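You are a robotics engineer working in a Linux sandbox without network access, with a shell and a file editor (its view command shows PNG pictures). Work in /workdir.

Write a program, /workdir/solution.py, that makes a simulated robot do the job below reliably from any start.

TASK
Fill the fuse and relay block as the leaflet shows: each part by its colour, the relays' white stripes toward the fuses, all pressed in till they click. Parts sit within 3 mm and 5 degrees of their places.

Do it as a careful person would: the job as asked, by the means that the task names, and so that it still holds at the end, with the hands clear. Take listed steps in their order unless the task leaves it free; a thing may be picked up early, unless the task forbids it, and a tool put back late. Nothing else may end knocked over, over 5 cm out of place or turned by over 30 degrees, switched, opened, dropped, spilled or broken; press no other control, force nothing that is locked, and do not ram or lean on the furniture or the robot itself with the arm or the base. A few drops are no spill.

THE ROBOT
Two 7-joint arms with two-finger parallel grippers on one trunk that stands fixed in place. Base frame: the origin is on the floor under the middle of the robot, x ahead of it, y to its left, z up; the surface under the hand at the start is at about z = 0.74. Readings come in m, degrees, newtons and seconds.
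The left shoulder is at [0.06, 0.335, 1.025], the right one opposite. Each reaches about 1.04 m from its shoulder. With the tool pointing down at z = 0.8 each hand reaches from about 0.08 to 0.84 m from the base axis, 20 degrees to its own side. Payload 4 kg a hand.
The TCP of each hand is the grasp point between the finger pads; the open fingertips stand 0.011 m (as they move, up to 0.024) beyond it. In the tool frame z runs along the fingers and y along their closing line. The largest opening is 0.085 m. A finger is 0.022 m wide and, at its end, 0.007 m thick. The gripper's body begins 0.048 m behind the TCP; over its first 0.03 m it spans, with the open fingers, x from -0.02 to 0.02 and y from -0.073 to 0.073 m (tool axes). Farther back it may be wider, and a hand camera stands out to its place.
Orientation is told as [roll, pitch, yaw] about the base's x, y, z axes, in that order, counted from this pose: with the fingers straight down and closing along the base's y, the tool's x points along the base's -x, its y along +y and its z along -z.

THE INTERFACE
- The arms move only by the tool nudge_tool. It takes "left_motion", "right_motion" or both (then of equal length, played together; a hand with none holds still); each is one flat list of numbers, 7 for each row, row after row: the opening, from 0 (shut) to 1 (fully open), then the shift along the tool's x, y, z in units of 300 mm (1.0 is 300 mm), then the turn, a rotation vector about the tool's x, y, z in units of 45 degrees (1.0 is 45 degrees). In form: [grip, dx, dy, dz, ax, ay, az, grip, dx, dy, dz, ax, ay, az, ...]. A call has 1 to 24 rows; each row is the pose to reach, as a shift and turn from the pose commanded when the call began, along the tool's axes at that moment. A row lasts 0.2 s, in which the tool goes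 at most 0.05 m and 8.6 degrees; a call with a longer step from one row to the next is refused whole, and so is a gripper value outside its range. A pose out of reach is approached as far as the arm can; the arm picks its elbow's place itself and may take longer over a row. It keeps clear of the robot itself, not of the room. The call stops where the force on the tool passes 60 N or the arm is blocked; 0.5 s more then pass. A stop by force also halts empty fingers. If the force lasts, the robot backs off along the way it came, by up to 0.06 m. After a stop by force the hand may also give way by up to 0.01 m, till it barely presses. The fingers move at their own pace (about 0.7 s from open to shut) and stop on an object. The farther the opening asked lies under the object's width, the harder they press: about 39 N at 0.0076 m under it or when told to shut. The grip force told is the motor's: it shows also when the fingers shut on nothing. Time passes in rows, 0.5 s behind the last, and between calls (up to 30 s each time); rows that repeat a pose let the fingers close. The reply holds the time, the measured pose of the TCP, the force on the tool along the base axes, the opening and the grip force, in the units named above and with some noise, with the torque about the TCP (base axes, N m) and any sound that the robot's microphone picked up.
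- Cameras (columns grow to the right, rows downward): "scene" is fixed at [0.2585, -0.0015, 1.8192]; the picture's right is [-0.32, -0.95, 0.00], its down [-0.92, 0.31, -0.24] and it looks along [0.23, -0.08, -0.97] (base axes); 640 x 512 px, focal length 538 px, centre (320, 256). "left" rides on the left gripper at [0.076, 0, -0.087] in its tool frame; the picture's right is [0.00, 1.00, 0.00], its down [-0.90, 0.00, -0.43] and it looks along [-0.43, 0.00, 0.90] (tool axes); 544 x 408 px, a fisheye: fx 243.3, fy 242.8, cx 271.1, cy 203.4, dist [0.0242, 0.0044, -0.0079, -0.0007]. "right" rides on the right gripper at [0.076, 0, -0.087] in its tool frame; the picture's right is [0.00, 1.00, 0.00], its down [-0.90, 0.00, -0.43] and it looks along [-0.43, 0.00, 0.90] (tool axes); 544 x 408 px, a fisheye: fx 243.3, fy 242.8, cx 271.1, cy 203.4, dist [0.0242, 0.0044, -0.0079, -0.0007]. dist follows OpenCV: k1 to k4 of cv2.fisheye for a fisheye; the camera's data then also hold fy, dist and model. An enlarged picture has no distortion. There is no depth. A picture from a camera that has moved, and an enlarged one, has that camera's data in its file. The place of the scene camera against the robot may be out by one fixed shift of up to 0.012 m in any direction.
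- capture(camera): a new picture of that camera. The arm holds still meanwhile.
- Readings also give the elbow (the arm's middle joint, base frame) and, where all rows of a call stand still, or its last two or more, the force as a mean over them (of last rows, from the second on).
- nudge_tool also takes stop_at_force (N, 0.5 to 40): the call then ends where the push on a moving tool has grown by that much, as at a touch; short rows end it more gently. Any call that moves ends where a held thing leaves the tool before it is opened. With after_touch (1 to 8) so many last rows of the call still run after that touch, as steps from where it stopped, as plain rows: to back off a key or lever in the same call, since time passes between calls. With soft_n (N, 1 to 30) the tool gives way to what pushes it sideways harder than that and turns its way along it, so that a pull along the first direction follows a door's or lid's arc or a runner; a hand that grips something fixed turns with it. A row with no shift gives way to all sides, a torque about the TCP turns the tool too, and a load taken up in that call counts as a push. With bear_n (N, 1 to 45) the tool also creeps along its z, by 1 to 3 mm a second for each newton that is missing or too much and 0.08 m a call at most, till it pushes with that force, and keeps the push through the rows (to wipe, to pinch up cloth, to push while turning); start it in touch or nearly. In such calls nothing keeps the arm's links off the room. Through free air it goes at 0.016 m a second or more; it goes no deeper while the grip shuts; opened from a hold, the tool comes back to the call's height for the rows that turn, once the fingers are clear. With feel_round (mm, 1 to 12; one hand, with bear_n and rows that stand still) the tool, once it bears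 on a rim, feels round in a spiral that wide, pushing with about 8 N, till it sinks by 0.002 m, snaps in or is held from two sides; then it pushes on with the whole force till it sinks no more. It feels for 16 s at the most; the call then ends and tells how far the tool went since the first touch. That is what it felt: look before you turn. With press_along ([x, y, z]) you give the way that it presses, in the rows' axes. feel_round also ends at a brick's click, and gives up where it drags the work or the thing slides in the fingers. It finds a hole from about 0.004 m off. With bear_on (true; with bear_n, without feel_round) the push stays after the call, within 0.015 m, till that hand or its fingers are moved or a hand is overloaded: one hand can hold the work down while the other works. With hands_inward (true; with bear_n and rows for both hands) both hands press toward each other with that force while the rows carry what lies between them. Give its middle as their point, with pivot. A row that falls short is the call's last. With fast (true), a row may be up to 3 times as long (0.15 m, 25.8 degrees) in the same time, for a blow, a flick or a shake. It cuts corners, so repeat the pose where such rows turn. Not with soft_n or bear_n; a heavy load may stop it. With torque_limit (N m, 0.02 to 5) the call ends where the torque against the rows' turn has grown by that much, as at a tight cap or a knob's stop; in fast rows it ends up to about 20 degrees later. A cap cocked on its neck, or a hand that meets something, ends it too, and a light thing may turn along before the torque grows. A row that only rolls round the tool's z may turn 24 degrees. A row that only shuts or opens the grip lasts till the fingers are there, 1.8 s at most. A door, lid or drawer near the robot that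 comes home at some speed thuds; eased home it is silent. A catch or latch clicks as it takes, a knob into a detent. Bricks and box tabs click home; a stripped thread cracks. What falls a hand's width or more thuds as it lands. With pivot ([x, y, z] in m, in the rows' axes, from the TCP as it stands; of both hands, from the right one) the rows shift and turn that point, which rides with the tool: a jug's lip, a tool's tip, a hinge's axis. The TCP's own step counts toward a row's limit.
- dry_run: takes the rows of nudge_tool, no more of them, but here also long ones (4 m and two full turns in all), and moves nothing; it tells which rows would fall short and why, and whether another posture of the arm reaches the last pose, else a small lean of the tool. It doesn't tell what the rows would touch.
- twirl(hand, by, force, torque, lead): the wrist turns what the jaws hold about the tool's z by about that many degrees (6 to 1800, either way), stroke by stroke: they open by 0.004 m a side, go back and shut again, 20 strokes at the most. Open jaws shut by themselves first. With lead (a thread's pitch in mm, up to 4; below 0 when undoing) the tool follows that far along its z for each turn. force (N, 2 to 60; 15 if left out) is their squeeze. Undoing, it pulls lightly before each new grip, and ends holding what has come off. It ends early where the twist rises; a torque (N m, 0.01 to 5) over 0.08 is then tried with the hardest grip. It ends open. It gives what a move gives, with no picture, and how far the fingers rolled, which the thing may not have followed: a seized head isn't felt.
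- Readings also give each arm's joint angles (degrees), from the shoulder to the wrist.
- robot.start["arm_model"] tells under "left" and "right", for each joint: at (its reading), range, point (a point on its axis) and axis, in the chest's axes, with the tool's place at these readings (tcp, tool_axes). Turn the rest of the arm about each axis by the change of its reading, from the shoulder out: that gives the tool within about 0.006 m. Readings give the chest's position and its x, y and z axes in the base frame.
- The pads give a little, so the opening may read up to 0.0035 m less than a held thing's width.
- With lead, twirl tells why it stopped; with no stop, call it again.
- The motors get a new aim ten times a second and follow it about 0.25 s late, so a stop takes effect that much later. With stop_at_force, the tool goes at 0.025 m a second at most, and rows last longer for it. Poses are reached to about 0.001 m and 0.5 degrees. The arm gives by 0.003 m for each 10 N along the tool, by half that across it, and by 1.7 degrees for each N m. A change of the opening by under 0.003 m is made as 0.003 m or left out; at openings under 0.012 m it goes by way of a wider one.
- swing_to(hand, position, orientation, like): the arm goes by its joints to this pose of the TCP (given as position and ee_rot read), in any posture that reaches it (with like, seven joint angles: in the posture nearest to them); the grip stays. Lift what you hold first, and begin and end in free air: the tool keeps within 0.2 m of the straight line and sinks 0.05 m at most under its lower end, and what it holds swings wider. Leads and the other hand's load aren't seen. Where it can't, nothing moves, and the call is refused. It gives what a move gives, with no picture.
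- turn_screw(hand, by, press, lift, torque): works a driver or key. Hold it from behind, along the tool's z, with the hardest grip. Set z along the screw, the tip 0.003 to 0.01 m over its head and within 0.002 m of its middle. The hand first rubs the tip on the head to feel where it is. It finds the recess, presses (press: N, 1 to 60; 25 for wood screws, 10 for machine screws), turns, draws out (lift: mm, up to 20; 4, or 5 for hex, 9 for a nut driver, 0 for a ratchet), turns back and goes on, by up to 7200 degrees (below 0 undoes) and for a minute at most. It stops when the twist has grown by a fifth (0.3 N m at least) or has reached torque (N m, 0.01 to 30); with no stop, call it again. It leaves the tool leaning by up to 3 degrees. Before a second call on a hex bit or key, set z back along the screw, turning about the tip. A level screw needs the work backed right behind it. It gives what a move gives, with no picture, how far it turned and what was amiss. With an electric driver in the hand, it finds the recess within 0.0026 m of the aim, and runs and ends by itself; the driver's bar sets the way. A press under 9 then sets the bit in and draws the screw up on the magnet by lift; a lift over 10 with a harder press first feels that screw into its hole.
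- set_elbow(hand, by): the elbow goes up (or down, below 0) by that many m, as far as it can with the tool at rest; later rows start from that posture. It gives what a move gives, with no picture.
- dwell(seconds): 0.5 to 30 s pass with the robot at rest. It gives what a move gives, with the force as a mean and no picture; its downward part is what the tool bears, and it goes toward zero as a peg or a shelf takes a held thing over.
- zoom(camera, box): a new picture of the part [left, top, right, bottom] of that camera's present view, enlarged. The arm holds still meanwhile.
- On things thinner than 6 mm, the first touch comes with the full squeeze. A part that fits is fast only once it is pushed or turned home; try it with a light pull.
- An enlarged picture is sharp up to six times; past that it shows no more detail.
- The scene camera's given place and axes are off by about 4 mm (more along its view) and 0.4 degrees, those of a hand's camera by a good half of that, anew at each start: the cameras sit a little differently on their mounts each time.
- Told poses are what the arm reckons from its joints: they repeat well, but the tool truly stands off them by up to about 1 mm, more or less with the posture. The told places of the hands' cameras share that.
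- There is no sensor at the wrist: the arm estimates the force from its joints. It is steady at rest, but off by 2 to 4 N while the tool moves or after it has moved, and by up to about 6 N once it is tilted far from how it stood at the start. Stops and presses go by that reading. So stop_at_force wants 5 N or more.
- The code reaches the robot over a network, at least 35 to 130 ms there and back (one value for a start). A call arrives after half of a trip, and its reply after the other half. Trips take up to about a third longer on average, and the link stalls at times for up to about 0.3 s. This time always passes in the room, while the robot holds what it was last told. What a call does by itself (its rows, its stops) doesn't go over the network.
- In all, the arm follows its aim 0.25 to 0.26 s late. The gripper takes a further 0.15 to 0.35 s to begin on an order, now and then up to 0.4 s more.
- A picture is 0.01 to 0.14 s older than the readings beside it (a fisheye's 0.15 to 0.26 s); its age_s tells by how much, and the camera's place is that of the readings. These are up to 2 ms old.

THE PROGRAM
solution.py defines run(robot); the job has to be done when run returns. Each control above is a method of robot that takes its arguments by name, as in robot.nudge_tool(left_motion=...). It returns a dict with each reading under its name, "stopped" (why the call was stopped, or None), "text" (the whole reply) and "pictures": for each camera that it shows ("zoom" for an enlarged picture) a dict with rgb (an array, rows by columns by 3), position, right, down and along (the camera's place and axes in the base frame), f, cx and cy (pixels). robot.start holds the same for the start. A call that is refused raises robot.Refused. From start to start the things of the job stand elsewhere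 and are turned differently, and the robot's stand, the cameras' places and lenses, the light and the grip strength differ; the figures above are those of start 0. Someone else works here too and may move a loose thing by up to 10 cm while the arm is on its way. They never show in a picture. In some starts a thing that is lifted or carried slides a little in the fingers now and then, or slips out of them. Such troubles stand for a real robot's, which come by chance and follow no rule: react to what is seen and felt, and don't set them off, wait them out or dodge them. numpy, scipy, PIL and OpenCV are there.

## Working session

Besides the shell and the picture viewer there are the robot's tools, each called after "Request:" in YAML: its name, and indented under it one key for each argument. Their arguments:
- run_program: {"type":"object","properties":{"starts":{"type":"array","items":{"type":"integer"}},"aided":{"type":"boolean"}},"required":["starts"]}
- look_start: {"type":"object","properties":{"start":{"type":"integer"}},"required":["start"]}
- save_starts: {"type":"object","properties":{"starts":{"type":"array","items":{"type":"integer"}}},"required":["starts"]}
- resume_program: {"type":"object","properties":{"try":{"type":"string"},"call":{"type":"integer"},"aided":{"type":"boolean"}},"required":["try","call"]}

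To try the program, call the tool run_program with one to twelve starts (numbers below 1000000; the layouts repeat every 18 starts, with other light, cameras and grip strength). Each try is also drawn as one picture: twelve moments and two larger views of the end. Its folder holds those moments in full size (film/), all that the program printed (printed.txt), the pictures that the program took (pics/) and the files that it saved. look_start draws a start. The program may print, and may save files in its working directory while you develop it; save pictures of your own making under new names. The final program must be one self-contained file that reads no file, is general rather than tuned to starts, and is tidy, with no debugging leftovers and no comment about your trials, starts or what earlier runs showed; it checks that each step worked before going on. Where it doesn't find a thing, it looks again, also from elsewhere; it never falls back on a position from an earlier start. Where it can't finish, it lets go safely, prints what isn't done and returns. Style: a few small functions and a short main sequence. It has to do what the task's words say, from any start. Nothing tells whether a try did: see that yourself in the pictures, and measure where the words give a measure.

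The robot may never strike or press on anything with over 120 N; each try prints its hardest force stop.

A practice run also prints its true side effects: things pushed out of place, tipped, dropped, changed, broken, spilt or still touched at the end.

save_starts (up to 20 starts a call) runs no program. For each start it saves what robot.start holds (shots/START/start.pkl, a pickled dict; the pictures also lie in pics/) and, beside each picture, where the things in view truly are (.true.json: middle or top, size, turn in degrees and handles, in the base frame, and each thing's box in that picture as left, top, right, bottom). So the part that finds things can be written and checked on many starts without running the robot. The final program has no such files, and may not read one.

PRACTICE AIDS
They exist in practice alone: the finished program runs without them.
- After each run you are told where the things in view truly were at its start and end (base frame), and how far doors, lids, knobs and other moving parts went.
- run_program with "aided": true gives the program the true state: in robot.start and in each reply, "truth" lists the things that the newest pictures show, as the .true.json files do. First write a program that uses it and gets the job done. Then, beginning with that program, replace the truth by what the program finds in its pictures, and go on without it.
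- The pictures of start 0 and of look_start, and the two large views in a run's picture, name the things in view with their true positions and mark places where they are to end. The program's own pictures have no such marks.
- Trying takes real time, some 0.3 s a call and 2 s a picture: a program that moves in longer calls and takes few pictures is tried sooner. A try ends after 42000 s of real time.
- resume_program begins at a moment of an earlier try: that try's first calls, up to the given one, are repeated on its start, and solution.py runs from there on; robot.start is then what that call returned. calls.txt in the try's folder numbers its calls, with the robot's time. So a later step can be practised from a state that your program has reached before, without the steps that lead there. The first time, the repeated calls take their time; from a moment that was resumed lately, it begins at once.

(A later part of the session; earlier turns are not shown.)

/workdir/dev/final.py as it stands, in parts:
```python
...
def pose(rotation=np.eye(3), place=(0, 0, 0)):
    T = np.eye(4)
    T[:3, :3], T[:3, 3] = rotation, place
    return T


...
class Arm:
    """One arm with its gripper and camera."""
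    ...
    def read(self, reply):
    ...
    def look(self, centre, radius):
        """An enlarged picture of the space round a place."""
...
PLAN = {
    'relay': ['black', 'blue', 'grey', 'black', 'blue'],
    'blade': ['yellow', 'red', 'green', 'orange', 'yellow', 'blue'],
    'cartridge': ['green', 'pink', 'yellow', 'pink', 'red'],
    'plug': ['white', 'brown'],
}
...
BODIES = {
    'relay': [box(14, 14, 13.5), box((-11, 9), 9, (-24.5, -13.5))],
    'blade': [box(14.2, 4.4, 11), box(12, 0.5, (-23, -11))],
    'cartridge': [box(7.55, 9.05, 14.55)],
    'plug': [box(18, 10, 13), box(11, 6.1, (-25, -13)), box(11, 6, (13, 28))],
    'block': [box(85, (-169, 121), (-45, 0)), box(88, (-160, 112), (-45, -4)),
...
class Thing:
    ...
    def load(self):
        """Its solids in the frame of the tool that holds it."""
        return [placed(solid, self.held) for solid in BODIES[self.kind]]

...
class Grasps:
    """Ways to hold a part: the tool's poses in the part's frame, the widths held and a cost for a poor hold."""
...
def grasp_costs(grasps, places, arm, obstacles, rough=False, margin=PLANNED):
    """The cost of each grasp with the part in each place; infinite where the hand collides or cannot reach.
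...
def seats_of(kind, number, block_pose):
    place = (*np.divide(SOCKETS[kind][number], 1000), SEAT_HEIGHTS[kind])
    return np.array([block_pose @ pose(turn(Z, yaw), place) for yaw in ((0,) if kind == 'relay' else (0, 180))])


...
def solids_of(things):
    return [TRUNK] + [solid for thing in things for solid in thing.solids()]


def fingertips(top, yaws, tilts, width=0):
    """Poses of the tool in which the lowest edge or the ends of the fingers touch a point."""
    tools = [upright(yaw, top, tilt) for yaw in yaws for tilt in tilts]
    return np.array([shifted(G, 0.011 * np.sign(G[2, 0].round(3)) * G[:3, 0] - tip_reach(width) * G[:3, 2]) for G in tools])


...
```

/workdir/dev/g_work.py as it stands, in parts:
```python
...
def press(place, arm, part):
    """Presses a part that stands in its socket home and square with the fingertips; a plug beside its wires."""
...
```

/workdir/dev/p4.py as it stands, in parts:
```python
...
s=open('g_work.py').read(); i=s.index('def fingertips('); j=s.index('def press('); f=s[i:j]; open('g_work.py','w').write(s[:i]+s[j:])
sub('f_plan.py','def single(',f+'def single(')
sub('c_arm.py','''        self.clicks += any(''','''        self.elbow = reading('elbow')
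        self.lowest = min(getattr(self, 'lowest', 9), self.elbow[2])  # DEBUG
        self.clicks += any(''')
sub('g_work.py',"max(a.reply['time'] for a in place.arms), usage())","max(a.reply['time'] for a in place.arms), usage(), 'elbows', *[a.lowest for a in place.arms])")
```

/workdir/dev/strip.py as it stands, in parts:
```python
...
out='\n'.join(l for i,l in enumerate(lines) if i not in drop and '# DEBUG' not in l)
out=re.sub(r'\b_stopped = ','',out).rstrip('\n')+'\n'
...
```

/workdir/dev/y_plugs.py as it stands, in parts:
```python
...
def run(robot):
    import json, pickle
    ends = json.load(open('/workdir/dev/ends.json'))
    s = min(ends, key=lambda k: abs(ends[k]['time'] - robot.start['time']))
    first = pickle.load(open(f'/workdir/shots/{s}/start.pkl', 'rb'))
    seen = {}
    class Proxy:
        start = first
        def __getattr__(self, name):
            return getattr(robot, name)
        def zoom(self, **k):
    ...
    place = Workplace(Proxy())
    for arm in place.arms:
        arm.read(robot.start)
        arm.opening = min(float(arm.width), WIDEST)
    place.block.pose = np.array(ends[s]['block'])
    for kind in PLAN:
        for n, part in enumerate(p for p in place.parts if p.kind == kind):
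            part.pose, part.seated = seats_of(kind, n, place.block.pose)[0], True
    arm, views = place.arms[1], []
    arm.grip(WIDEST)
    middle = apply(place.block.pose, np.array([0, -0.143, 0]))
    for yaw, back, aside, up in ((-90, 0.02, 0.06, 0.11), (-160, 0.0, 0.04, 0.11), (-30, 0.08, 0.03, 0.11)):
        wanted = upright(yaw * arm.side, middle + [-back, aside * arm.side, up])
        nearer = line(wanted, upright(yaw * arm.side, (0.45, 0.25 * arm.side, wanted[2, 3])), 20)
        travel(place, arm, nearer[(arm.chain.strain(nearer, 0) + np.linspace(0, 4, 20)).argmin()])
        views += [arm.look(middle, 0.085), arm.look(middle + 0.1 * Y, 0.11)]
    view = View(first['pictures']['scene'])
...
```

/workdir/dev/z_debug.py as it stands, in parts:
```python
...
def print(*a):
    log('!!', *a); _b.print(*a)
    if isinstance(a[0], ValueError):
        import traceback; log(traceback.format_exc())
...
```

View /tmp/plugs0.png

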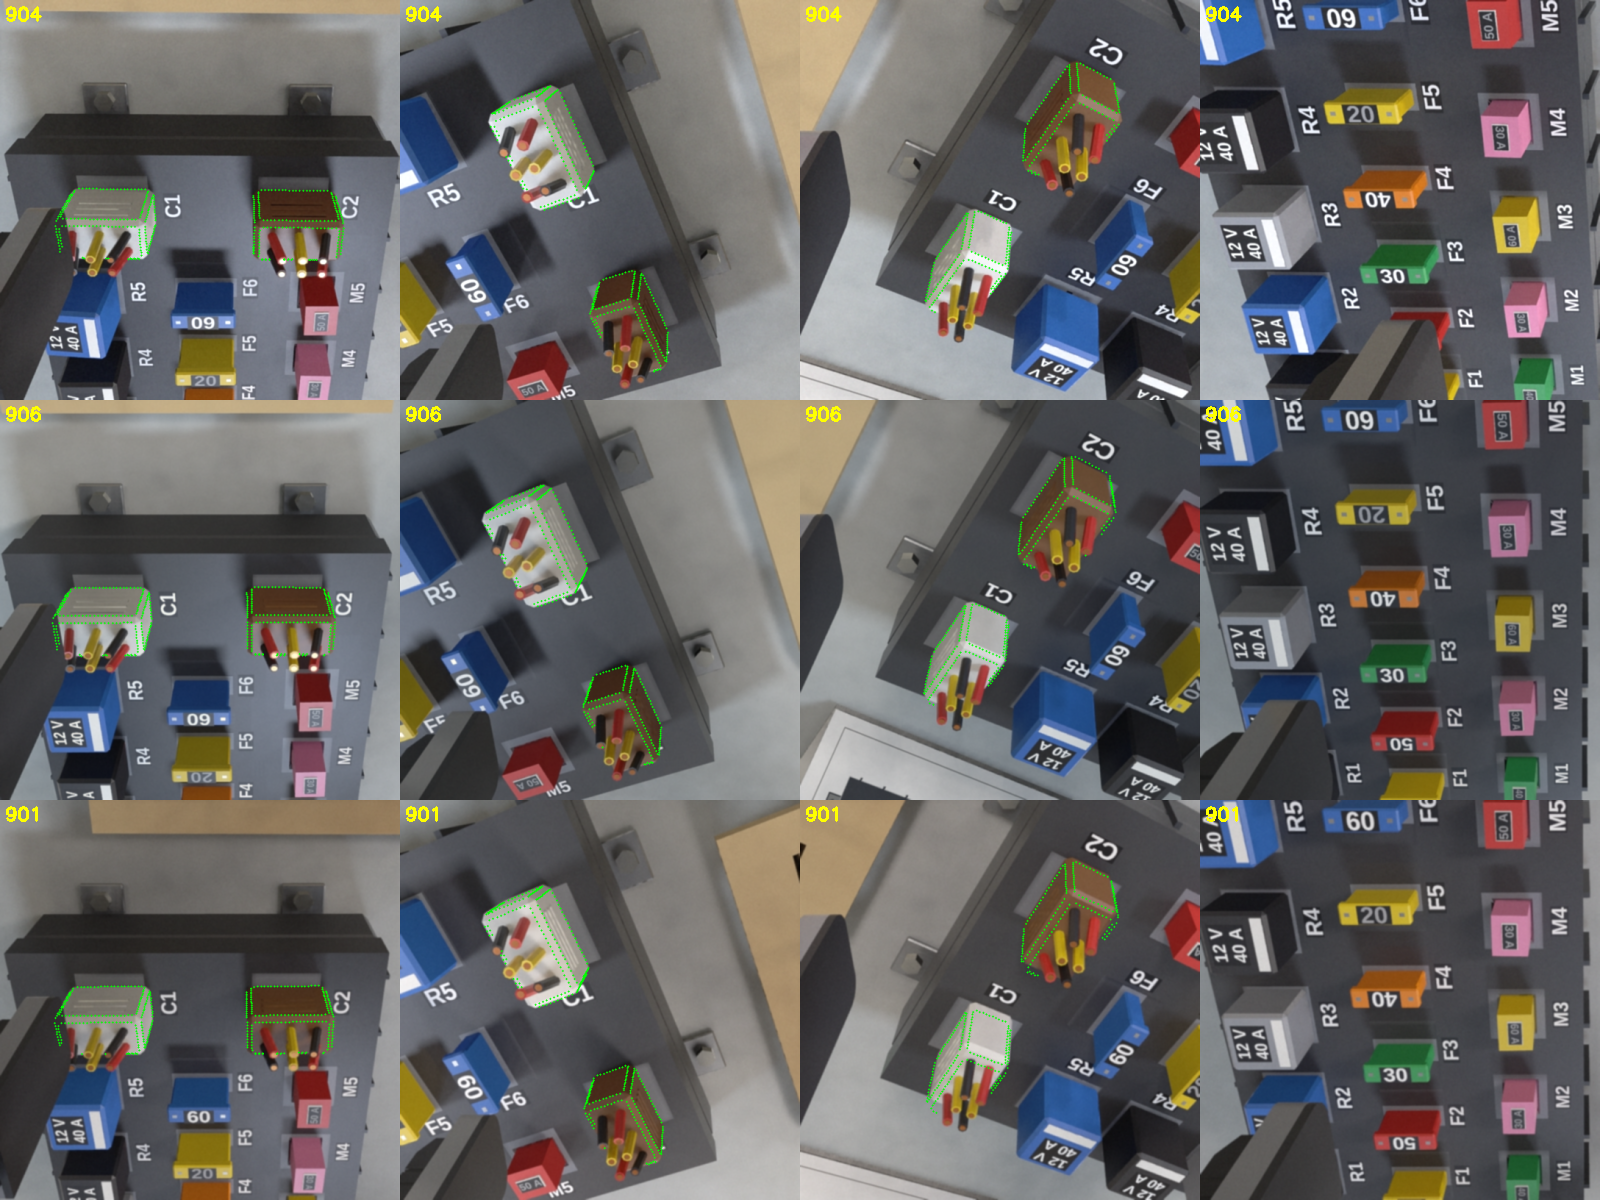

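View /tmp/plugs1.png

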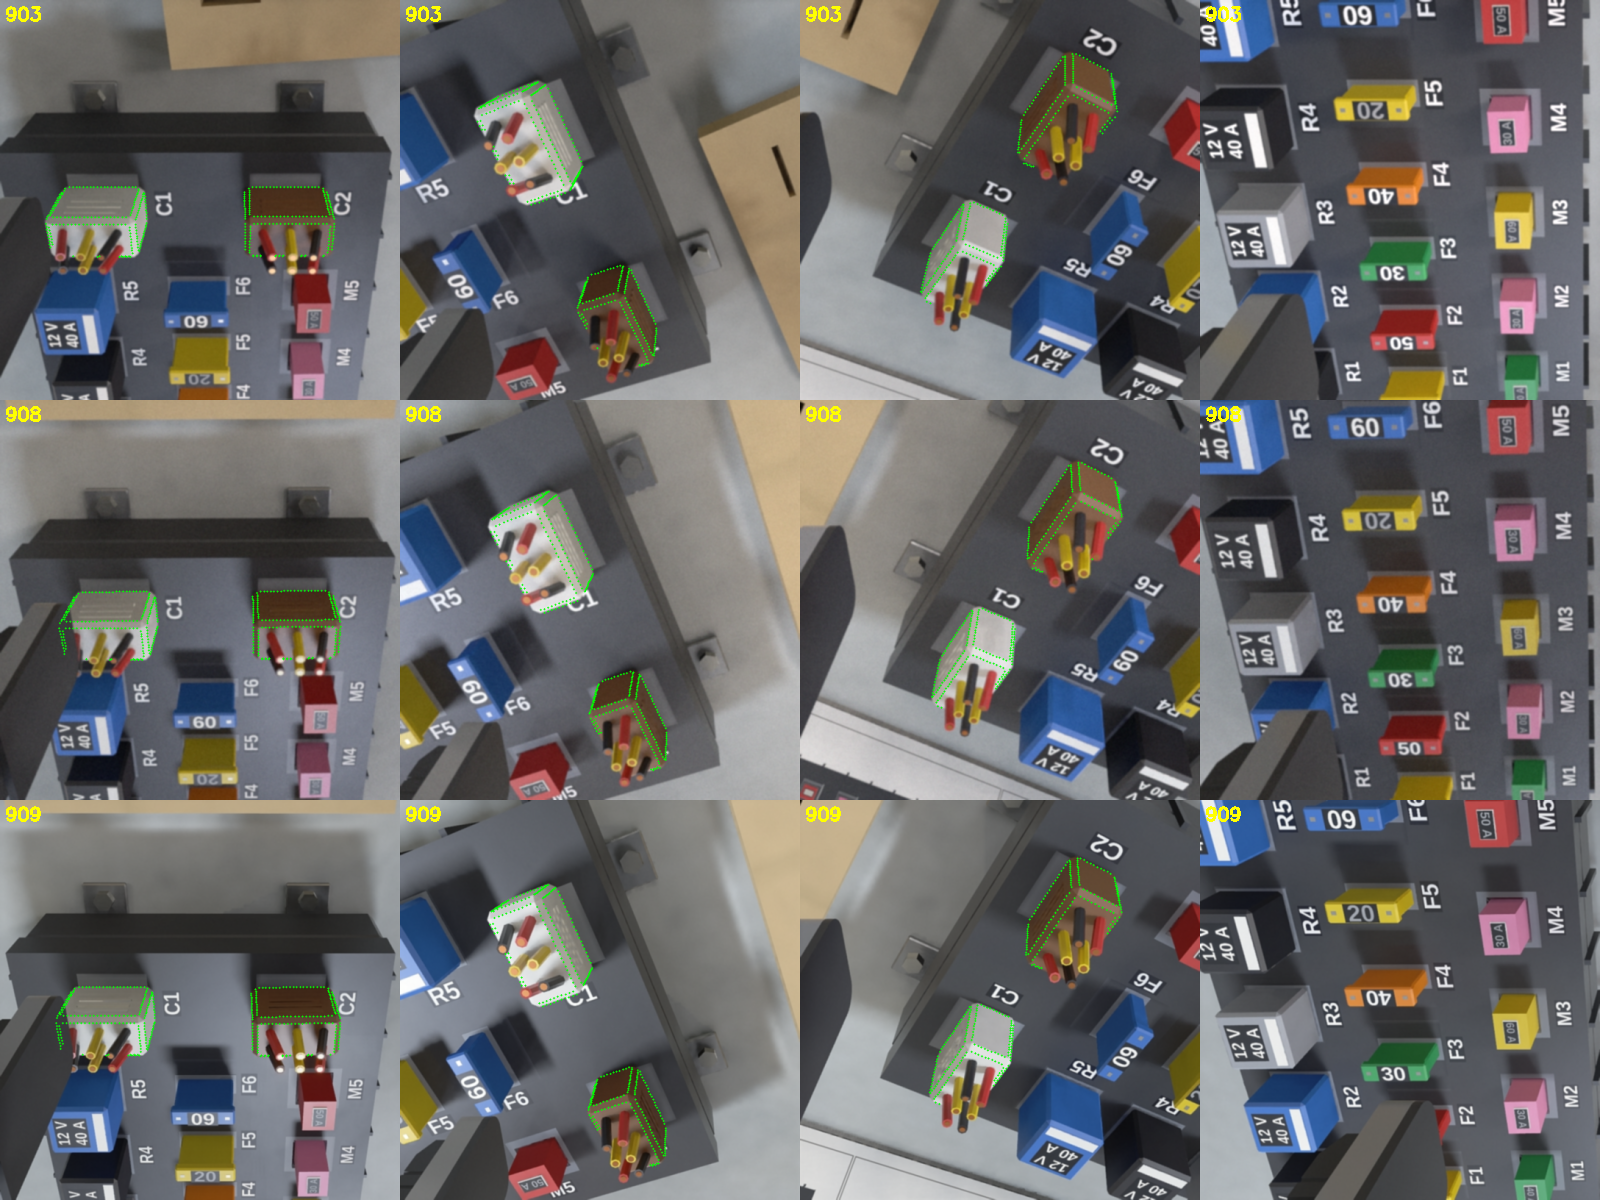

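View /tmp/plugs2.png

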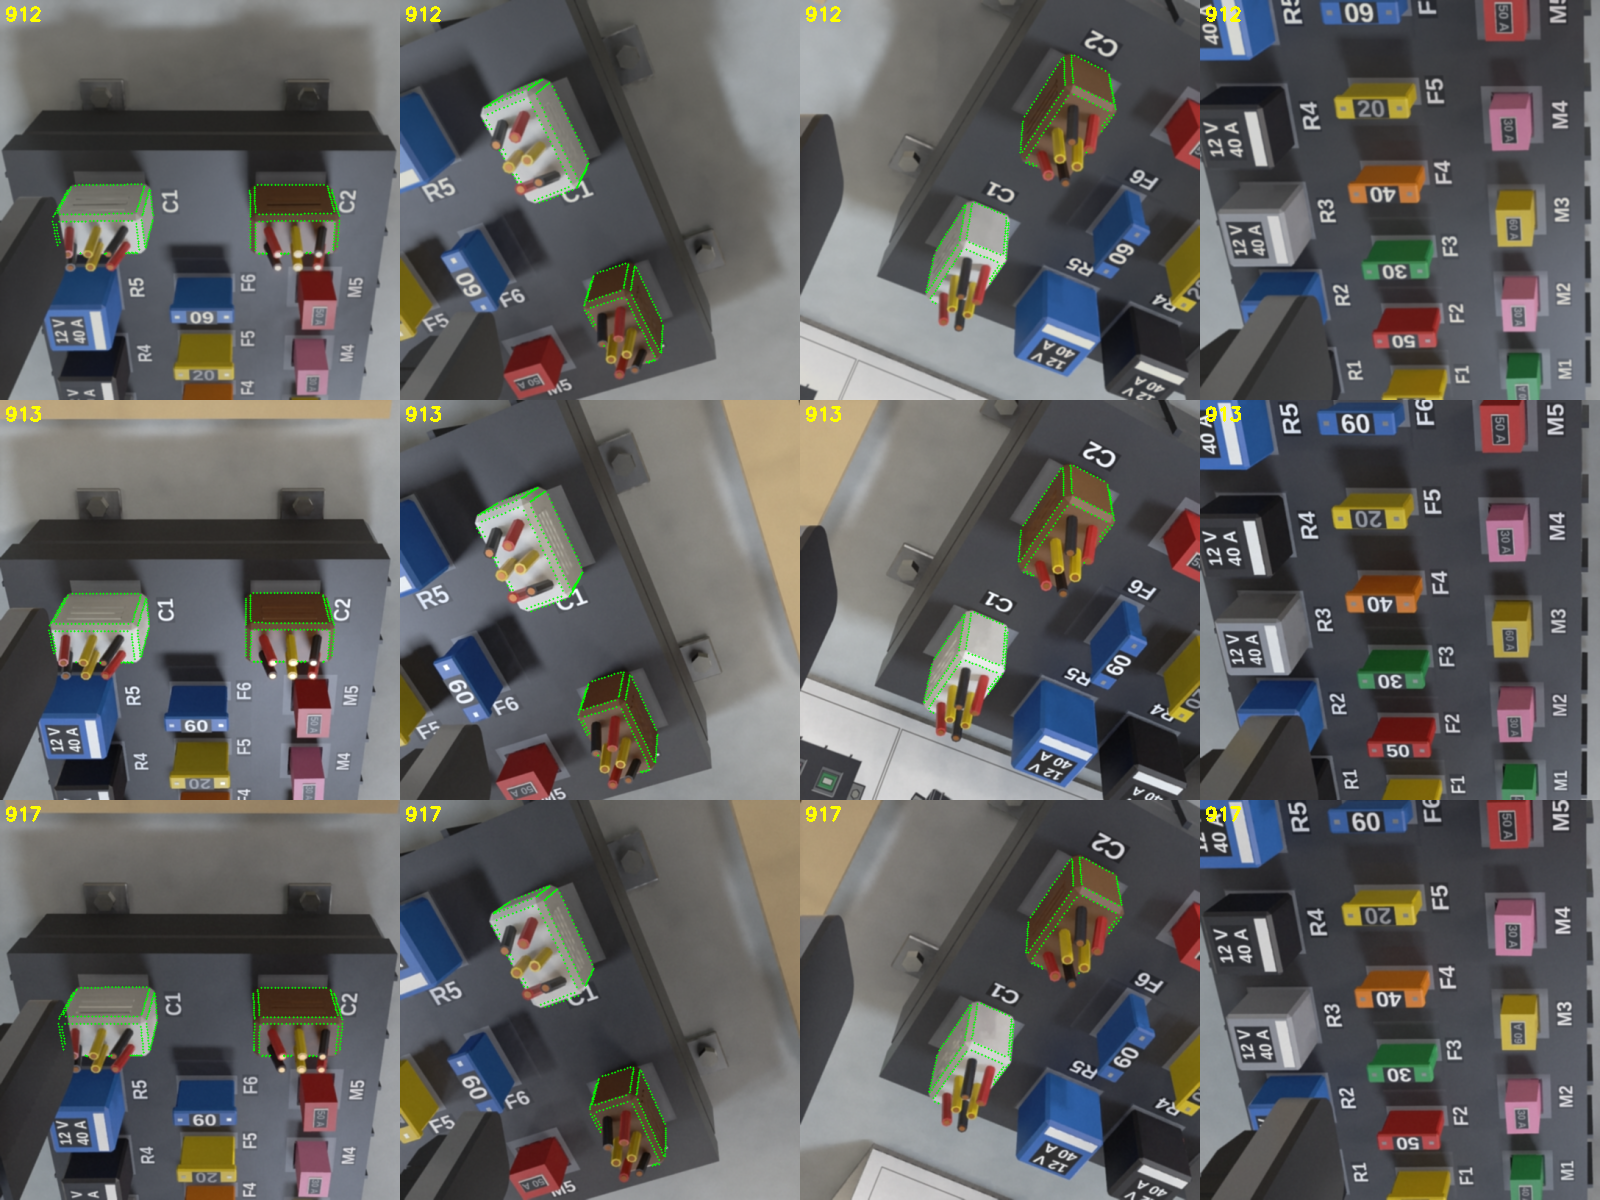

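```bash
cd /workdir; cat runs/035_start904/end.txt; echo; grep relay runs/040_start909/end.txt; echo; for f in runs/02[6-9]*/end.txt; do echo $f $(head -1 $f | grep -o '0\.[56][0-9]*\]' | head -1) $(grep relay $f | sed -E 's/.*\] -?[0-9.]+ ([0-9]+) \[.*/\1/' | tr '\n' ' '); done; sed -n 1097,1125p solution.py; sed -n 1152,1160p solution.py; sed -n 350,386p solution.py
```

```text
black cube relay [0.691, 0.136, 0.793] -90.0 0 [0.774, 0.812]
blue cube relay [0.691, 0.09, 0.793] -91.0 1 [0.774, 0.812]
grey cube relay [0.691, 0.044, 0.793] -90.0 0 [0.774, 0.812]
black cube relay [0.691, -0.002, 0.794] -90.0 1 [0.774, 0.813]
blue cube relay [0.692, -0.048, 0.794] -90.0 4 [0.774, 0.814]
yellow blade fuse [0.635, -0.013, 0.79] 90.0 1 [0.773, 0.807]
red blade fuse [0.635, 0.101, 0.79] -90.0 1 [0.773, 0.807]
green blade fuse [0.635, 0.063, 0.79] 90.0 0 [0.773, 0.807]
orange blade fuse [0.635, 0.025, 0.79] -90.0 1 [0.773, 0.807]
yellow blade fuse [0.635, 0.139, 0.79] -90.0 0 [0.773, 0.807]
blue blade fuse [0.635, -0.051, 0.79] -90.0 1 [0.773, 0.807]
green cartridge fuse [0.581, 0.136, 0.789] 89.0 0 [0.774, 0.803]
pink cartridge fuse [0.581, -0.002, 0.789] 89.0 0 [0.774, 0.803]
yellow cartridge fuse [0.581, 0.044, 0.789] -89.0 0 [0.774, 0.803]
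pink cartridge fuse [0.581, 0.09, 0.789] 91.0 1 [0.774, 0.803]
red cartridge fuse [0.581, -0.048, 0.789] -89.0 1 [0.774, 0.803]

black cube relay [0.691, -0.002, 0.793] -90.0 0 [0.774, 0.812]
blue cube relay [0.691, 0.09, 0.793] -90.0 0 [0.774, 0.812]
grey cube relay [0.691, 0.044, 0.793] -90.0 1 [0.774, 0.813]
black cube relay [0.691, 0.136, 0.793] -90.0 0 [0.774, 0.812]
blue cube relay [0.691, -0.048, 0.793] -90.0 1 [0.774, 0.813]

runs/026_start720/end.txt 0.5847] 0 0 0 0 0
runs/026_start721/end.txt 0.5845] 1 1 1 1 1
runs/026_start724/end.txt 0.6352] 0 1 0 0 0
runs/026_start727/end.txt 0.635] 0 0 0 0 0
runs/026_start728/end.txt 0.5845] 0 0 0 0 0
runs/026_start729/end.txt 0.6345] 1 0 1 0 1
runs/026_start731/end.txt 0.6359] 1 1 0 0 0
runs/026_start733/end.txt 0.5848] 0 0 0 0 0
runs/026_start734/end.txt 0.635] 1 1 1 0 0
runs/026_start736/end.txt 0.5849] 1 0 0 0 0


def grasp_costs(grasps, places, arm, obstacles, rough=False, margin=PLANNED):
    """The cost of each grasp with the part in each place; infinite where the hand collides or cannot reach.

    With `rough`, one grasp stands for all that are turned alike."""
    samples = places[:, None] @ grasps.poses[grasps.samples]
    slope, skew = -samples[..., 2, 2], np.abs(samples[..., 2, 1])
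    usable = (slope > 0.33) & (skew < 0.75) & (samples[..., 1, 3] * arm.side > -0.3)
    strain = np.full(usable.shape, np.inf, np.float32)
    strain[usable] = arm.chain.strain(samples[usable], 0.12, margin) + (1 - slope + skew)[usable]
    if rough:
        usable = np.isfinite(strain)
        strain[usable] += np.where(clearance(hand_solids(0.04), samples[usable], obstacles) > 0.005, 0, np.inf)
    costs = strain[:, grasps.sample_of]
    heights, height_of = np.unique(places[:, 2].round(5) + 0, axis=0, return_inverse=True)
    for width in np.unique(grasps.widths):
        hand, same = hand_solids(width, SPREAD), np.flatnonzero(grasps.widths == width)
        corners = np.column_stack([Shape(hand, 1).corners, np.ones(8 * len(hand))])
        gaps = np.float32([(height @ grasps.poses[same] @ corners.T).min(1) - TABLE for height in heights])[height_of]
        if not rough:
            k, j = np.nonzero(np.isfinite(costs[:, same]) & (gaps > 0))
            gaps[k, j] = np.minimum(gaps[k, j], clearance(hand, places[k] @ grasps.poses[same[j]], obstacles))
            k, j = k[gaps[k, j] > 0], j[gaps[k, j] > 0]
            exact = arm.chain.strain(places[k] @ grasps.poses[same[j]], 0.12, NEEDED + 0.5)
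            costs[k, same[j]] = np.maximum(costs[k, same[j]], exact)
        costs[:, same] += np.where(gaps > 0.0004, 0.0006 / gaps.clip(0.0004, 0.006), np.inf)
    return costs



def fingertips(top, yaws, tilts, width=0):
    """Poses of the tool in which the lowest edge or the ends of the fingers touch a point."""
    tools = [upright(yaw, top, tilt) for yaw in yaws for tilt in tilts]
    return np.array([shifted(G, 0.011 * np.sign(G[2, 0].round(3)) * G[:3, 0] - tip_reach(width) * G[:3, 2]) for G in tools])


def single(grasp, width):
        return np.stack(joints, 1), T @ self.tool

    def postures(self, poses, margin=NEEDED):
        """Joint angles that reach each pose, one row for each swivel of the elbow, and how awkward each is."""
        upper, fore, hand = self.lengths
        span = (poses[:, :3, 3] - hand * poses[:, :3, 2] - self.shoulder)[:, None]
        distance, way = np.linalg.norm(span, axis=2, keepdims=True), unit(span)
        foot = ((upper ** 2 - fore ** 2 + distance ** 2) / (2 * distance)).clip(-upper, upper)
        swivel, up = np.radians(np.arange(-50, 51, 10))[:, None], unit(Z - way[..., 2:] * way)
        elbow = foot * way + np.sqrt(upper ** 2 - foot ** 2) * (np.cos(swivel) * up + np.sin(swivel) * np.cross(way, up))
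        R, angles = np.eye(3), []
        for link in (elbow, span - elbow, poses[:, None, :3, 2]):
            x, y, z = np.moveaxis((unit(link)[..., None, :] @ R)[..., 0, :], -1, 0)
            angles += [np.arctan2(y, x), np.arccos(z.clip(-1, 1))]
            R = R @ spin(Z, angles[-2]) @ spin(Y, angles[-1])
        roll = np.swapaxes(R, -1, -2) @ poses[:, None, :3, :3] @ self.straight.T
        angles.append(np.arctan2(roll[..., 1, 0], roll[..., 0, 0]))
        angles = np.degrees(np.stack(angles, -1)) * [-self.side, 1, self.side, 1, self.side, 1, self.side]
        room = np.minimum(angles - self.limits[:, 0], self.limits[:, 1] - angles)
        room[..., 3] *= 1.5
        room[..., [3, 5]] = np.minimum(room[..., [3, 5]], angles[..., [3, 5]] - 12)
        stretch = ((30 - angles[..., 3]) / 14).clip(0)
        cost = swivel[:, 0] ** 2 + 2 * ((1 - room / 30).clip(0) ** 2).sum(-1) + 4 * stretch ** 2
        return angles, np.where(room.min(-1) > margin, cost, np.inf)

    def strain(self, poses, lift, margin=PLANNED):
        """How awkward it is to reach each pose and to rise from it."""
        (low, cost), (high, more) = self.postures(poses, margin), self.postures(pose(place=lift * Z) @ poses, margin)
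        return np.where(np.abs(high - low).max(-1) < 70, np.maximum(cost, more), np.inf).min(1)

    def reaches(self, T):
        return np.isfinite(self.postures(T[None])[1]).any()

    def posture(self, T):
        angles, cost = self.postures(T[None])
        return angles[0, cost.argmin()]
```

```bash
cd /workdir; python - <<'E'
L=[l.split() for l in open('runs/030_start904/calls.txt') if l[0].isdigit()]
prev=0; out=[]
for l in L[:420]:
    t=float(l[1]); out.append(('Z' if l[3]=='zoom' else '%.1f'%(t-prev)) if int(l[0])%20 else '\n[%s@%d]'%(l[0],t)+('Z' if l[3]=='zoom' else '%.1f'%(t-prev))); prev=t
print(' '.join(out))
E
```

```text
4.8 4.6 4.9 4.6 Z Z Z 2.3 Z Z Z 2.1 Z Z Z 2.0 Z Z Z 
[20@29]2.4 Z Z Z 2.2 Z Z Z 2.1 Z Z Z 1.9 Z Z Z 3.8 1.4 Z Z 
[40@43]Z 2.2 Z Z Z 2.1 Z Z Z 2.0 Z Z Z 2.4 Z Z Z 2.2 Z Z 
[60@56]Z 2.1 Z Z Z 1.9 Z Z Z 16.3 Z Z 4.1 3.8 Z Z 10.0 5.1 3.4 Z 
[80@104]Z 3.8 3.8 Z Z 31.8 3.7 3.6 3.6 Z 1.6 Z 1.5 2.4 1.4 2.0 3.8 Z Z 1.9 
[100@171]1.2 1.3 Z 1.6 1.2 1.2 1.6 1.9 1.8 1.8 1.9 1.8 1.4 2.1 1.4 4.0 2.1 1.2 1.2 2.0 
[120@205]1.9 1.8 1.8 1.8 1.9 3.5 3.5 Z 1.9 Z 1.5 1.2 1.3 1.2 2.2 1.6 2.0 3.4 3.2 Z 
[140@242]2.5 1.2 2.0 1.7 2.0 1.5 3.9 Z 1.7 Z 1.5 1.2 1.2 1.3 2.2 1.6 2.0 3.5 Z Z 
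[160@273]1.9 Z 1.7 1.2 1.2 1.6 1.9 1.8 1.8 1.8 2.0 1.5 2.0 1.6 4.1 2.2 1.2 1.2 2.0 1.9 
[180@307]1.8 1.8 1.9 1.8 2.1 2.4 Z 1.7 Z 1.5 1.2 2.3 1.8 2.0 4.2 Z Z 1.9 1.2 1.2 
[200@337]Z 1.7 1.3 1.2 1.6 1.8 1.9 1.8 1.8 1.8 1.5 2.0 3.5 3.2 3.0 Z 1.8 Z 1.8 1.3 
[220@372]1.2 2.4 1.6 2.1 4.1 4.0 Z 2.6 1.2 1.3 2.0 1.4 2.0 2.3 3.4 3.2 3.8 Z 2.3 Z 
[240@413]1.5 1.3 1.2 1.2 2.5 1.6 2.0 4.3 Z Z 1.9 1.3 1.2 Z 1.7 1.3 1.2 1.6 1.8 1.9 
[260@444]1.8 1.8 1.8 1.3 2.0 3.1 4.0 3.4 3.0 Z 2.1 Z 1.8 1.2 2.3 1.4 2.0 3.3 2.8 Z 
[280@484]2.7 1.2 1.2 1.8 1.5 2.0 1.8 4.0 4.1 4.2 Z 1.7 Z 1.8 1.2 1.2 1.3 2.2 1.4 2.0 
[300@524]4.3 Z Z 1.9 1.2 1.2 Z 1.7 1.2 1.6 1.8 1.9 1.8 1.8 1.8 1.5 2.0 2.5 4.4 Z 
[320@556]3.1 2.9 1.8 3.2 3.3 Z 1.6 1.3 1.2 1.2 2.2 1.5 2.0 3.8 3.0 1.8 5.3 4.4 Z Z 
[340@599]1.8 1.3 1.2 Z 1.7 1.2 1.2 1.7 1.8 1.8 1.8 1.9 1.8 1.8 2.1 1.4 4.6 3.9 2.2 1.2 
[360@636]2.1 1.8 1.8 1.8 1.9 1.8 2.3 3.9 3.6 Z 1.9 Z 1.7 1.2 1.2 1.3 2.2 1.4 2.2 3.3 
[380@674]2.8 Z 2.5 1.2 1.2 2.1 1.4 2.0 2.1 4.3 4.1 Z 1.8 Z 1.6 1.2 2.3 1.6 2.0 4.3 
[400@711]Z Z 2.1 1.2 Z 1.7 1.2 1.2 1.7 1.8 1.8 1.8 1.9 1.8 1.8 2.2 4.6 3.9 2.0 1.2 
[420@746]1.2
```

```bash
cd /workdir/dev; cat pairs.py; cat > t35.py <<'E'
import sys,pickle
exec(open(sys.argv[1] if len(sys.argv)>1 else 'final.py').read())
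F=pickle.load(open('fixed2.pkl','rb'))
class R: start=pickle.load(open('../shots/904/start.pkl','rb'))
arms=[Arm(R,'left'),Arm(R,'right')]
for k in range(18):
    fx=[Thing(*t) for t in F[k][0]]; B=fx[0].pose; done=[]; out=[]
    for kind in PLAN:
        row=[Thing(kind,c,seats_of(kind,n,B)[0]) for n,c in enumerate(PLAN[kind])]; done+=row
        for n,part in enumerate(row):
            width, step = (0.025, 180) if part.kind == 'plug' else (0, 45)
            top = BODIES[part.kind][0][0][5, 3] * Z
            res=[]
            for tilts,obs in (((0,),True),((0,),False),((4,-4),True),((8,-8),True),((15,-15),True)):
                tools = fingertips(top, range(90, 450, step), tilts, width)
                touches=Grasps(tools,[width]*len(tools),np.zeros(len(tools)))
                ob=solids_of([t for t in (fx if obs else fx[:1])+done if t is not part])
                res.append(min(grasp_costs(touches,part.pose[None],a,ob).min() for a in arms))
            if res[0]>4: out.append(f'{kind[0]}{n+1}:'+'/'.join('%.1f'%r for r in res))
    print(k,B[:2,3].round(3),*out)
E
python t35.py
```

```text
import sys,glob,re,numpy as np,collections
def vecs(l): return [np.array(v.replace(',',' ').split(),float) for v in re.findall(r'\[([^\]]*)\]',l)]
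R=collections.defaultdict(list); stage=collections.defaultdict(list); drops=0
for d in sorted(glob.glob(f'/workdir/runs/{int(sys.argv[1]):03d}_*')):
    for l in open(d+'/log.txt'):
        w=l.split()
        if w and w[0].isdigit(): kind=w[2]; tt=[]; st=None; tool=vecs(l)[0][1]; name=' '.join(w[:4])
        if w[:1] in (['bear'],['eased'],['press'],['more']) and w[-1]!='0' and st is None: st=w[0][0]+(w[1] if w[0] in('bear','press') else ''); stage[kind].append(st)
        if w[:1]==['home'] and 'true' in l:
            tt.append(int(w[-1]))
            if len(tt)==2:
                R[kind,st[0] if st else '-'].append(tuple(tt))
                if max(tt)>3: print(d[-2:],name,tool,st,tt)
for k,v in sorted(R.items()): print(k,len(v),'mean',np.mean(v,0).round(2),'max',np.max(v,0))
for k,v in stage.items(): print(k,sorted(collections.Counter(v).items()))
0 [ 0.585 -0.056]
1 [0.585 0.144]
2 [0.585 0.094]
3 [0.585 0.094]
4 [0.635 0.044] r3:inf/inf/3.5/0.2/0.1 r4:inf/inf/inf/1.9/0.1 r5:inf/inf/2.8/0.2/0.1
5 [0.585 0.044]
6 [ 0.585 -0.056]
7 [0.635 0.044] r3:inf/inf/3.5/0.2/0.1 r4:inf/inf/inf/1.9/0.1 r5:inf/inf/2.8/0.2/0.1
8 [ 0.585 -0.056]
9 [0.635 0.044] r3:inf/inf/3.5/0.2/0.1 r4:inf/inf/inf/1.9/0.1 r5:inf/inf/2.9/0.2/0.1
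10 [ 0.585 -0.056]
11 [0.635 0.094] r4:inf/inf/2.8/0.2/0.1 r5:inf/inf/inf/1.9/0.1
12 [0.585 0.044]
13 [ 0.585 -0.056]
14 [0.635 0.044] r3:inf/inf/3.5/0.2/0.1 r4:inf/inf/inf/1.9/0.1 r5:inf/inf/2.9/0.2/0.1
15 [0.585 0.044]
16 [0.585 0.044]
17 [0.585 0.094]
```

```bash
cd /workdir/dev; python pairs.py 19 2>&1 | tail -22; grep -n "if part.seated else" g_work.py final.py; cat strip.py | head -30; cd ..; python - <<'E'
L=[l.split() for l in open('runs/030_start906/calls.txt') if l[0].isdigit()]
prev=0; out=[]
for l in L:
    t=float(l[1]); s=('Z' if l[3]=='zoom' else '%.1f'%(t-prev))+('' if l[3] in('zoom','nudge_tool') else l[3])+''.join(l[4:])
    if int(l[0])>=80: out.append(s if int(l[0])%40 else '\n[%s@%d]'%(l[0],t)+s)
    prev=t
print(' '.join(out))
E
```

```text
82 1023 green cartridge 0 30.0 p20 [4, 0]
83 1132 green cartridge 0 60.0 p20 [4, 0]
85 1722 pink cartridge 1 30.0 p20 [6, 0]
85 1967 yellow cartridge 2 53.0 p32 [6, 0]
86 1338 green cartridge 0 30.0 b22 [4, 3]
87 1047 green cartridge 0 53.0 None [3, 4]
88 2138 yellow cartridge 2 30.0 p20 [5, 0]
89 1427 pink cartridge 3 30.0 p20 [6, 0]
('blade', 'b') 41 mean [0.46 0.15] max [2 1]
('blade', 'e') 4 mean [0.5 0. ] max [1 0]
('blade', 'p') 3 mean [1.   0.33] max [1 1]
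('cartridge', '-') 1 mean [3. 4.] max [3 4]
('cartridge', 'b') 29 mean [1.48 0.17] max [4 3]
('cartridge', 'p') 7 mean [4.57 0.  ] max [6 0]
('relay', 'b') 38 mean [0.39 0.26] max [3 1]
relay [('b22', 4), ('b30', 36)]
blade [('b22', 6), ('b30', 35), ('e', 4), ('p32', 2), ('p45', 1)]
cartridge [('b15', 3), ('b22', 15), ('b30', 11), ('p20', 5), ('p32', 2)]
plug [('b22', 9), ('b30', 3), ('p45', 1)]
g_work.py:346:    tools = fingertips(top, range(90, 450, step), (0,) if part.seated else (0, 8, -8, 15, -15), width)
final.py:1545:    tools = fingertips(top, range(90, 450, step), (0,) if part.seated else (0, 8, -8, 15, -15), width)
"""writes final.py: the dev files without debug statements"""
import ast,re
src=''.join(open(f).read() for f in 'a_geom.py b_view.py c_arm.py d_models.py e_find.py f_plan.py g_work.py'.split())
lines=src.split('\n'); drop=set(); DEBUG={'log','keep','dump','heard','stands_home'}
def is_dbg(n): return isinstance(n,ast.Expr) and isinstance(n.value,ast.Call) and getattr(n.value.func,'id','') in DEBUG
for n in ast.walk(ast.parse(src)):
    if is_dbg(n) or isinstance(n,ast.If) and not n.orelse and all(map(is_dbg,n.body)): drop|=set(range(n.lineno-1,n.end_lineno))
    if isinstance(n,ast.FunctionDef) and n.name=='stands_home': drop|=set(range(n.lineno-1,n.end_lineno+2))
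    if isinstance(n,ast.FunctionDef) and n.name=='state': drop|=set(range(n.lineno-2,n.end_lineno))
out='\n'.join(l for i,l in enumerate(lines) if i not in drop and '# DEBUG' not in l)
out=re.sub(r'\b_stopped = ','',out).rstrip('\n')+'\n'
tree=ast.parse(out); open('final.py','w').write(out)
import builtins,symtable
top=symtable.symtable(out,'f','exec'); G={s.get_name() for s in top.get_symbols() if s.is_assigned() or s.is_imported() or s.is_namespace()}
used={n.id for n in ast.walk(tree) if isinstance(n,ast.Name) and isinstance(n.ctx,ast.Load)}
def walk(t):
    for s in t.get_symbols():
        if s.is_global() and s.is_referenced() and s.get_name() not in G and not hasattr(builtins,s.get_name()): print('undefined',s.get_name(),t.get_name())
    for c in t.get_children(): walk(c)
walk(top); print('unused globals',G-used)
for f in ast.walk(tree):
    if isinstance(f,ast.FunctionDef):
        N=[n for n in ast.walk(f) if isinstance(n,ast.Name)]; u=({n.id for n in N if isinstance(n.ctx,ast.Store)}|{a.arg for a in f.args.args})-{n.id for n in N if isinstance(n.ctx,ast.Load)}-{'_','self'}
        if u: print('unused in',f.name,u)
A=[n for n in ast.walk(tree) if isinstance(n,ast.Attribute)]; L={n.attr for n in A if isinstance(n.ctx,ast.Load)}
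print('unused attrs',({n.attr for n in A if isinstance(n.ctx,ast.Store)}|{m.name for c in tree.body if isinstance(c,ast.ClassDef) for m in c.body if isinstance(m,ast.FunctionDef) and m.name[0]!='_'})-L)
print(out.count('\n'),'lines; longest',max(map(len,out.split('\n'))),'; long functions',sorted((f.end_lineno-f.lineno+1,f.name) for f in ast.walk(tree) if isinstance(f,ast.FunctionDef))[-8:])

[80@102]Z 3.8 3.8 Z Z 31.6 5.0 4.8 Z 1.8 Z 1.5 1.2 1.2 1.1 2.2 1.6 2.1 3.2 3.0 Z 2.4 1.2 1.1 2.0 1.4 2.0 1.5 3.0 Z 1.6 Z 1.5 1.2 1.1 1.2 2.2 1.6 2.0 3.4 
[120@201]Z Z 1.8 1.2 1.1 Z 1.5 1.2 1.2 1.8 1.7 1.8 1.8 1.8 1.8 1.8 1.9 1.6 3.8 3.6 1.9 1.2 1.2 2.0 1.8 1.7 1.8 1.8 1.8 3.7 3.8 Z 1.8 Z 1.6 1.2 1.2 1.2 2.1 1.6 
[160@268]2.0 3.1 2.9 Z 2.4 1.2 1.1 2.0 1.2 2.0 2.1 3.7 3.6 3.6 Z 1.8 Z 1.6 1.2 1.2 1.2 2.2 1.6 1.9 4.3 Z Z 1.9 1.2 1.2 Z 1.7 1.2 1.1 1.6 1.8 1.8 1.8 1.7 1.8 
[200@336]1.8 2.0 1.6 2.2 1.9 1.2 1.2 2.0 1.8 1.7 1.8 1.8 1.8 1.5 3.8 2.7 Z 1.8 Z 1.5 2.2 1.4 2.0 4.2 Z Z 1.8 1.2 1.2 Z 1.6 1.2 1.2 1.6 1.8 1.8 1.7 1.8 1.8 1.8 
[240@401]2.0 4.2 3.6 2.1 1.2 2.0 1.8 1.8 1.7 1.8 1.8 1.9 3.6 3.0 Z 1.6 Z 1.7 2.3 1.4 2.0 4.8 Z Z 1.9 1.1 1.2 Z 1.7 1.2 1.2 1.5 1.8 1.8 1.8 1.8 1.8 1.8 1.9 4.4 
[280@477]3.4 2.2 1.2 1.2 2.0 1.7 1.8 1.8 1.7 1.8 3.6 3.4 3.7 3.6 Z 1.8 Z 1.5 1.2 1.2 1.2 2.4 1.3 2.0 3.7 3.6 Z 2.4 1.2 1.2 1.9 1.4 2.0 2.2 3.4 4.6 Z 1.6 Z 1.5 
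[320@552]1.1 1.2 1.2 2.2 1.6 1.9 3.7 3.6 Z Z 2.0 1.2 1.2 Z 1.8 1.1 1.2 1.6 1.8 1.7 1.8 1.8 1.8 1.2 1.9 1.6 3.6 3.6 2.0 1.3 1.2 2.0 1.8 1.7 1.8 1.8 1.8 2.8 3.8 Z 
[360@622]1.8 Z 1.5 2.2 1.4 2.0 3.0 2.9 Z Z 1.8 Z 1.5 1.1 1.2 1.6 1.8 1.8 1.8 1.7 1.8 1.4 2.0 1.4 4.0 1.9 2.0 1.8 1.8 1.7 1.8 1.8 2.1 4.0 3.8 Z 4.4 1.0swing_to 3.4 3.4 
[400@696]Z 1.5 1.2 1.2 1.2 2.1 1.6 2.0 4.2 3.8 1.7swing_to 3.9 3.5 Z Z 1.8 1.2 1.2 Z 1.6 1.1 1.2 1.6 1.8 1.8 1.7 1.8 1.8 1.4 2.0 1.6 3.6 3.6 2.1 1.2 1.2 2.0 1.8 1.8 1.7 
[440@769]1.8 1.8 2.0 4.8 Z 1.6 Z 1.3 2.4 2.0 2.0 4.1 Z Z 1.8 1.2 1.2 Z 1.6 1.1 1.2 1.6 1.8 1.8 1.8 1.7 1.8 1.4 2.0 1.6 4.0 1.9 1.2 1.2 2.1 1.8 1.8 1.7 1.8 1.8 
[480@837]2.2 4.1 Z 2.4 Z 1.6 2.2 1.5 2.0 3.4 3.4 Z Z 1.9 1.2 1.2 Z 1.7 1.2 1.6 1.8 1.7 1.8 1.8 1.8 1.8 2.0 1.6 3.7 3.5 2.0 1.2 1.2 1.9 1.8 1.8 1.8 1.8 1.8 2.0 
[520@910]3.7 Z 1.6 Z 1.4 1.2 1.2 2.3 1.6 2.0 3.9 Z Z 1.9 1.2 1.2 Z 1.6 1.6 1.8 1.7 1.8 1.8 1.8 1.4 2.0 1.4 4.0 2.0 1.2 1.1 2.0 1.8 1.8 1.8 1.7 1.9 2.0 3.8 Z 
[560@974]1.6 Z 1.6 1.2 1.2 1.2 2.1 1.6 2.0 2.9 Z Z 1.9 1.1 Z 1.6 1.2 1.1 1.6 1.8 1.8 1.8 1.7 1.8 1.2 2.0 1.4 4.0 1.9 1.2 2.2 1.8 1.8 1.8 1.8 1.7 3.2 3.6 Z 1.8 
[600@1037]Z 1.4 1.1 1.2 2.4 1.6 2.0 3.8 3.8 3.6 Z Z 1.8 1.2 Z 1.6 1.2 1.2 1.6 1.8 1.7 1.8 1.8 1.8 Z 1.6 2.0 1.4 4.8 4.8 2.2 1.1 1.2 1.8 1.8 1.8 1.1 1.8 4.3 4.8 
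[640@1113]Z 1.9 Z 1.6 1.2 1.2 1.1 2.4 1.6 2.0 4.0 Z 2.4 1.2 1.2 1.9 1.4 2.0 2.3 4.1 3.8 Z 1.8 Z 1.5 2.2 1.4 2.0 4.2 4.2 Z Z 1.9 1.2 Z 1.5 1.2 1.2 1.6 1.8 
[680@1180]1.7 1.9 1.7 1.2 2.0 1.6 5.0 4.8 1.9 2.0 1.8 1.8 1.7 1.8 1.8 2.4 4.0 Z 1.6 Z 4.7 3.6 Z 1.6 Z 1.3 1.1 1.2 1.2 2.4 1.4 2.0 3.5 3.3 Z Z 1.8 1.2 1.2 Z 
[720@1253]1.5 1.1 1.3 1.6 1.8 1.8 1.8 1.7 1.4 2.0 1.4 4.5 2.2 1.9 1.8 1.8 1.8 1.7 1.8 3.9 3.6 3.4 Z 1.8 Z 1.5 2.2 1.4 2.0 3.8 3.8 Z 2.3 1.1 1.2 2.0 1.2 2.0 1.6 3.0 
[760@1332]3.0 Z 1.9 Z 1.6 1.2 2.1 1.6 2.0 3.3 3.3 Z Z 1.9 1.1 1.2 Z 1.5 1.2 1.2 1.5 1.8 1.8 1.8 1.8 1.8 1.8 1.9 1.6 4.2 2.0 1.2 1.2 1.9 1.8 1.8 1.8 1.8 1.7 4.0 
[800@1400]3.6 3.3 3.8 Z 1.8 Z 1.4 1.2 1.2 1.2 2.2 1.6 1.9 4.5 Z 2.3 1.2 1.2 2.0 1.4 2.1 2.2 3.2 3.2 4.2 Z 1.8 Z 1.6 1.2 1.2 1.2 2.4 1.5 2.0 4.3 4.2 Z Z 1.8 
[840@1473]1.2 1.2 Z 1.5 1.2 1.1 1.6 1.8 1.8 1.8 1.7 1.8 Z 1.7 2.0 1.6 4.2 2.0 1.9 1.7 1.8 1.8 1.9 1.8 3.0 3.6 3.4 Z 1.8 Z 1.5 1.2 1.2 1.2 2.4 2.0 2.0 4.7 Z Z 
[880@1542]1.8 Z 1.7 1.2 1.6 1.7 1.8 1.8 1.8 2.0 1.0 4.8 3.0 2.0 1.1 2.0 1.8 2.3 1.8 1.7 0.9 2.0 3.2 3.4 3.2 Z 2.0 Z 1.5 1.2 1.2 2.3 1.9 2.0 3.9 3.8 Z Z 2.1 1.2 
[920@1615]1.1 Z 1.8 1.1 1.2 1.6 1.8 1.8 1.7 1.8 1.8 2.0 4.8 2.8 2.0 1.2 1.1 2.0 1.8 2.3 1.7 1.7 1.8 2.7
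```

```bash
cd /workdir/dev; cmp final.py old7/final.py && echo backup ok; sed -i 's/(0,) if part.seated else (0, 8, -8, 15, -15)/(0, 8, -8, 15, -15)/' g_work.py; python strip.py; diff old7/final.py final.py
python - <<'E'
s=open('y_plugs.py').read()
head=s[:s.index("    arm, views = place.arms[1], []")]
head=head.replace("    ends = json","    if robot.start['time'] < 1600:\n        return print(robot.start['text'][:900], robot.start.get('stopped'), robot.start.get('heard'))\n    ends = json")
open('y_lean.py','w').write(head+'''    def tilts(arm):
        seen.clear(); arm.look(place.block.pose[:3, 3], 0.1)
        print([(x['centre'], x['yaw'], x['tilt']) for x in sorted(seen.values(), key=lambda x: -x['centre'][1]) if 'relay' in x['name']])
    for n in (4, 3, 2):
        press(place, place.arms[0], place.parts[n])
        arm = min(place.arms, key=lambda a: a.pose[2, 3])
        print(n, arm.name, 'lean', np.degrees(np.arccos(-arm.pose[2, 2])).round(1)); tilts(arm)
''')
E
cat final.py y_lean.py > ../solution.py
```

```text
backup ok
undefined self top
unused globals set()
unused attrs set()
1672 lines; longest 135 ; long functions [(22, 'find_fixture'), (22, 'postures'), (24, 'calibrate'), (24, 'safe_path'), (25, 'take'), (26, 'grasp_costs'), (27, 'press'), (29, 'insert')]
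1545c1545
<     tools = fingertips(top, range(90, 450, step), (0,) if part.seated else (0, 8, -8, 15, -15), width)
---
>     tools = fingertips(top, range(90, 450, step), (0, 8, -8, 15, -15), width)
```

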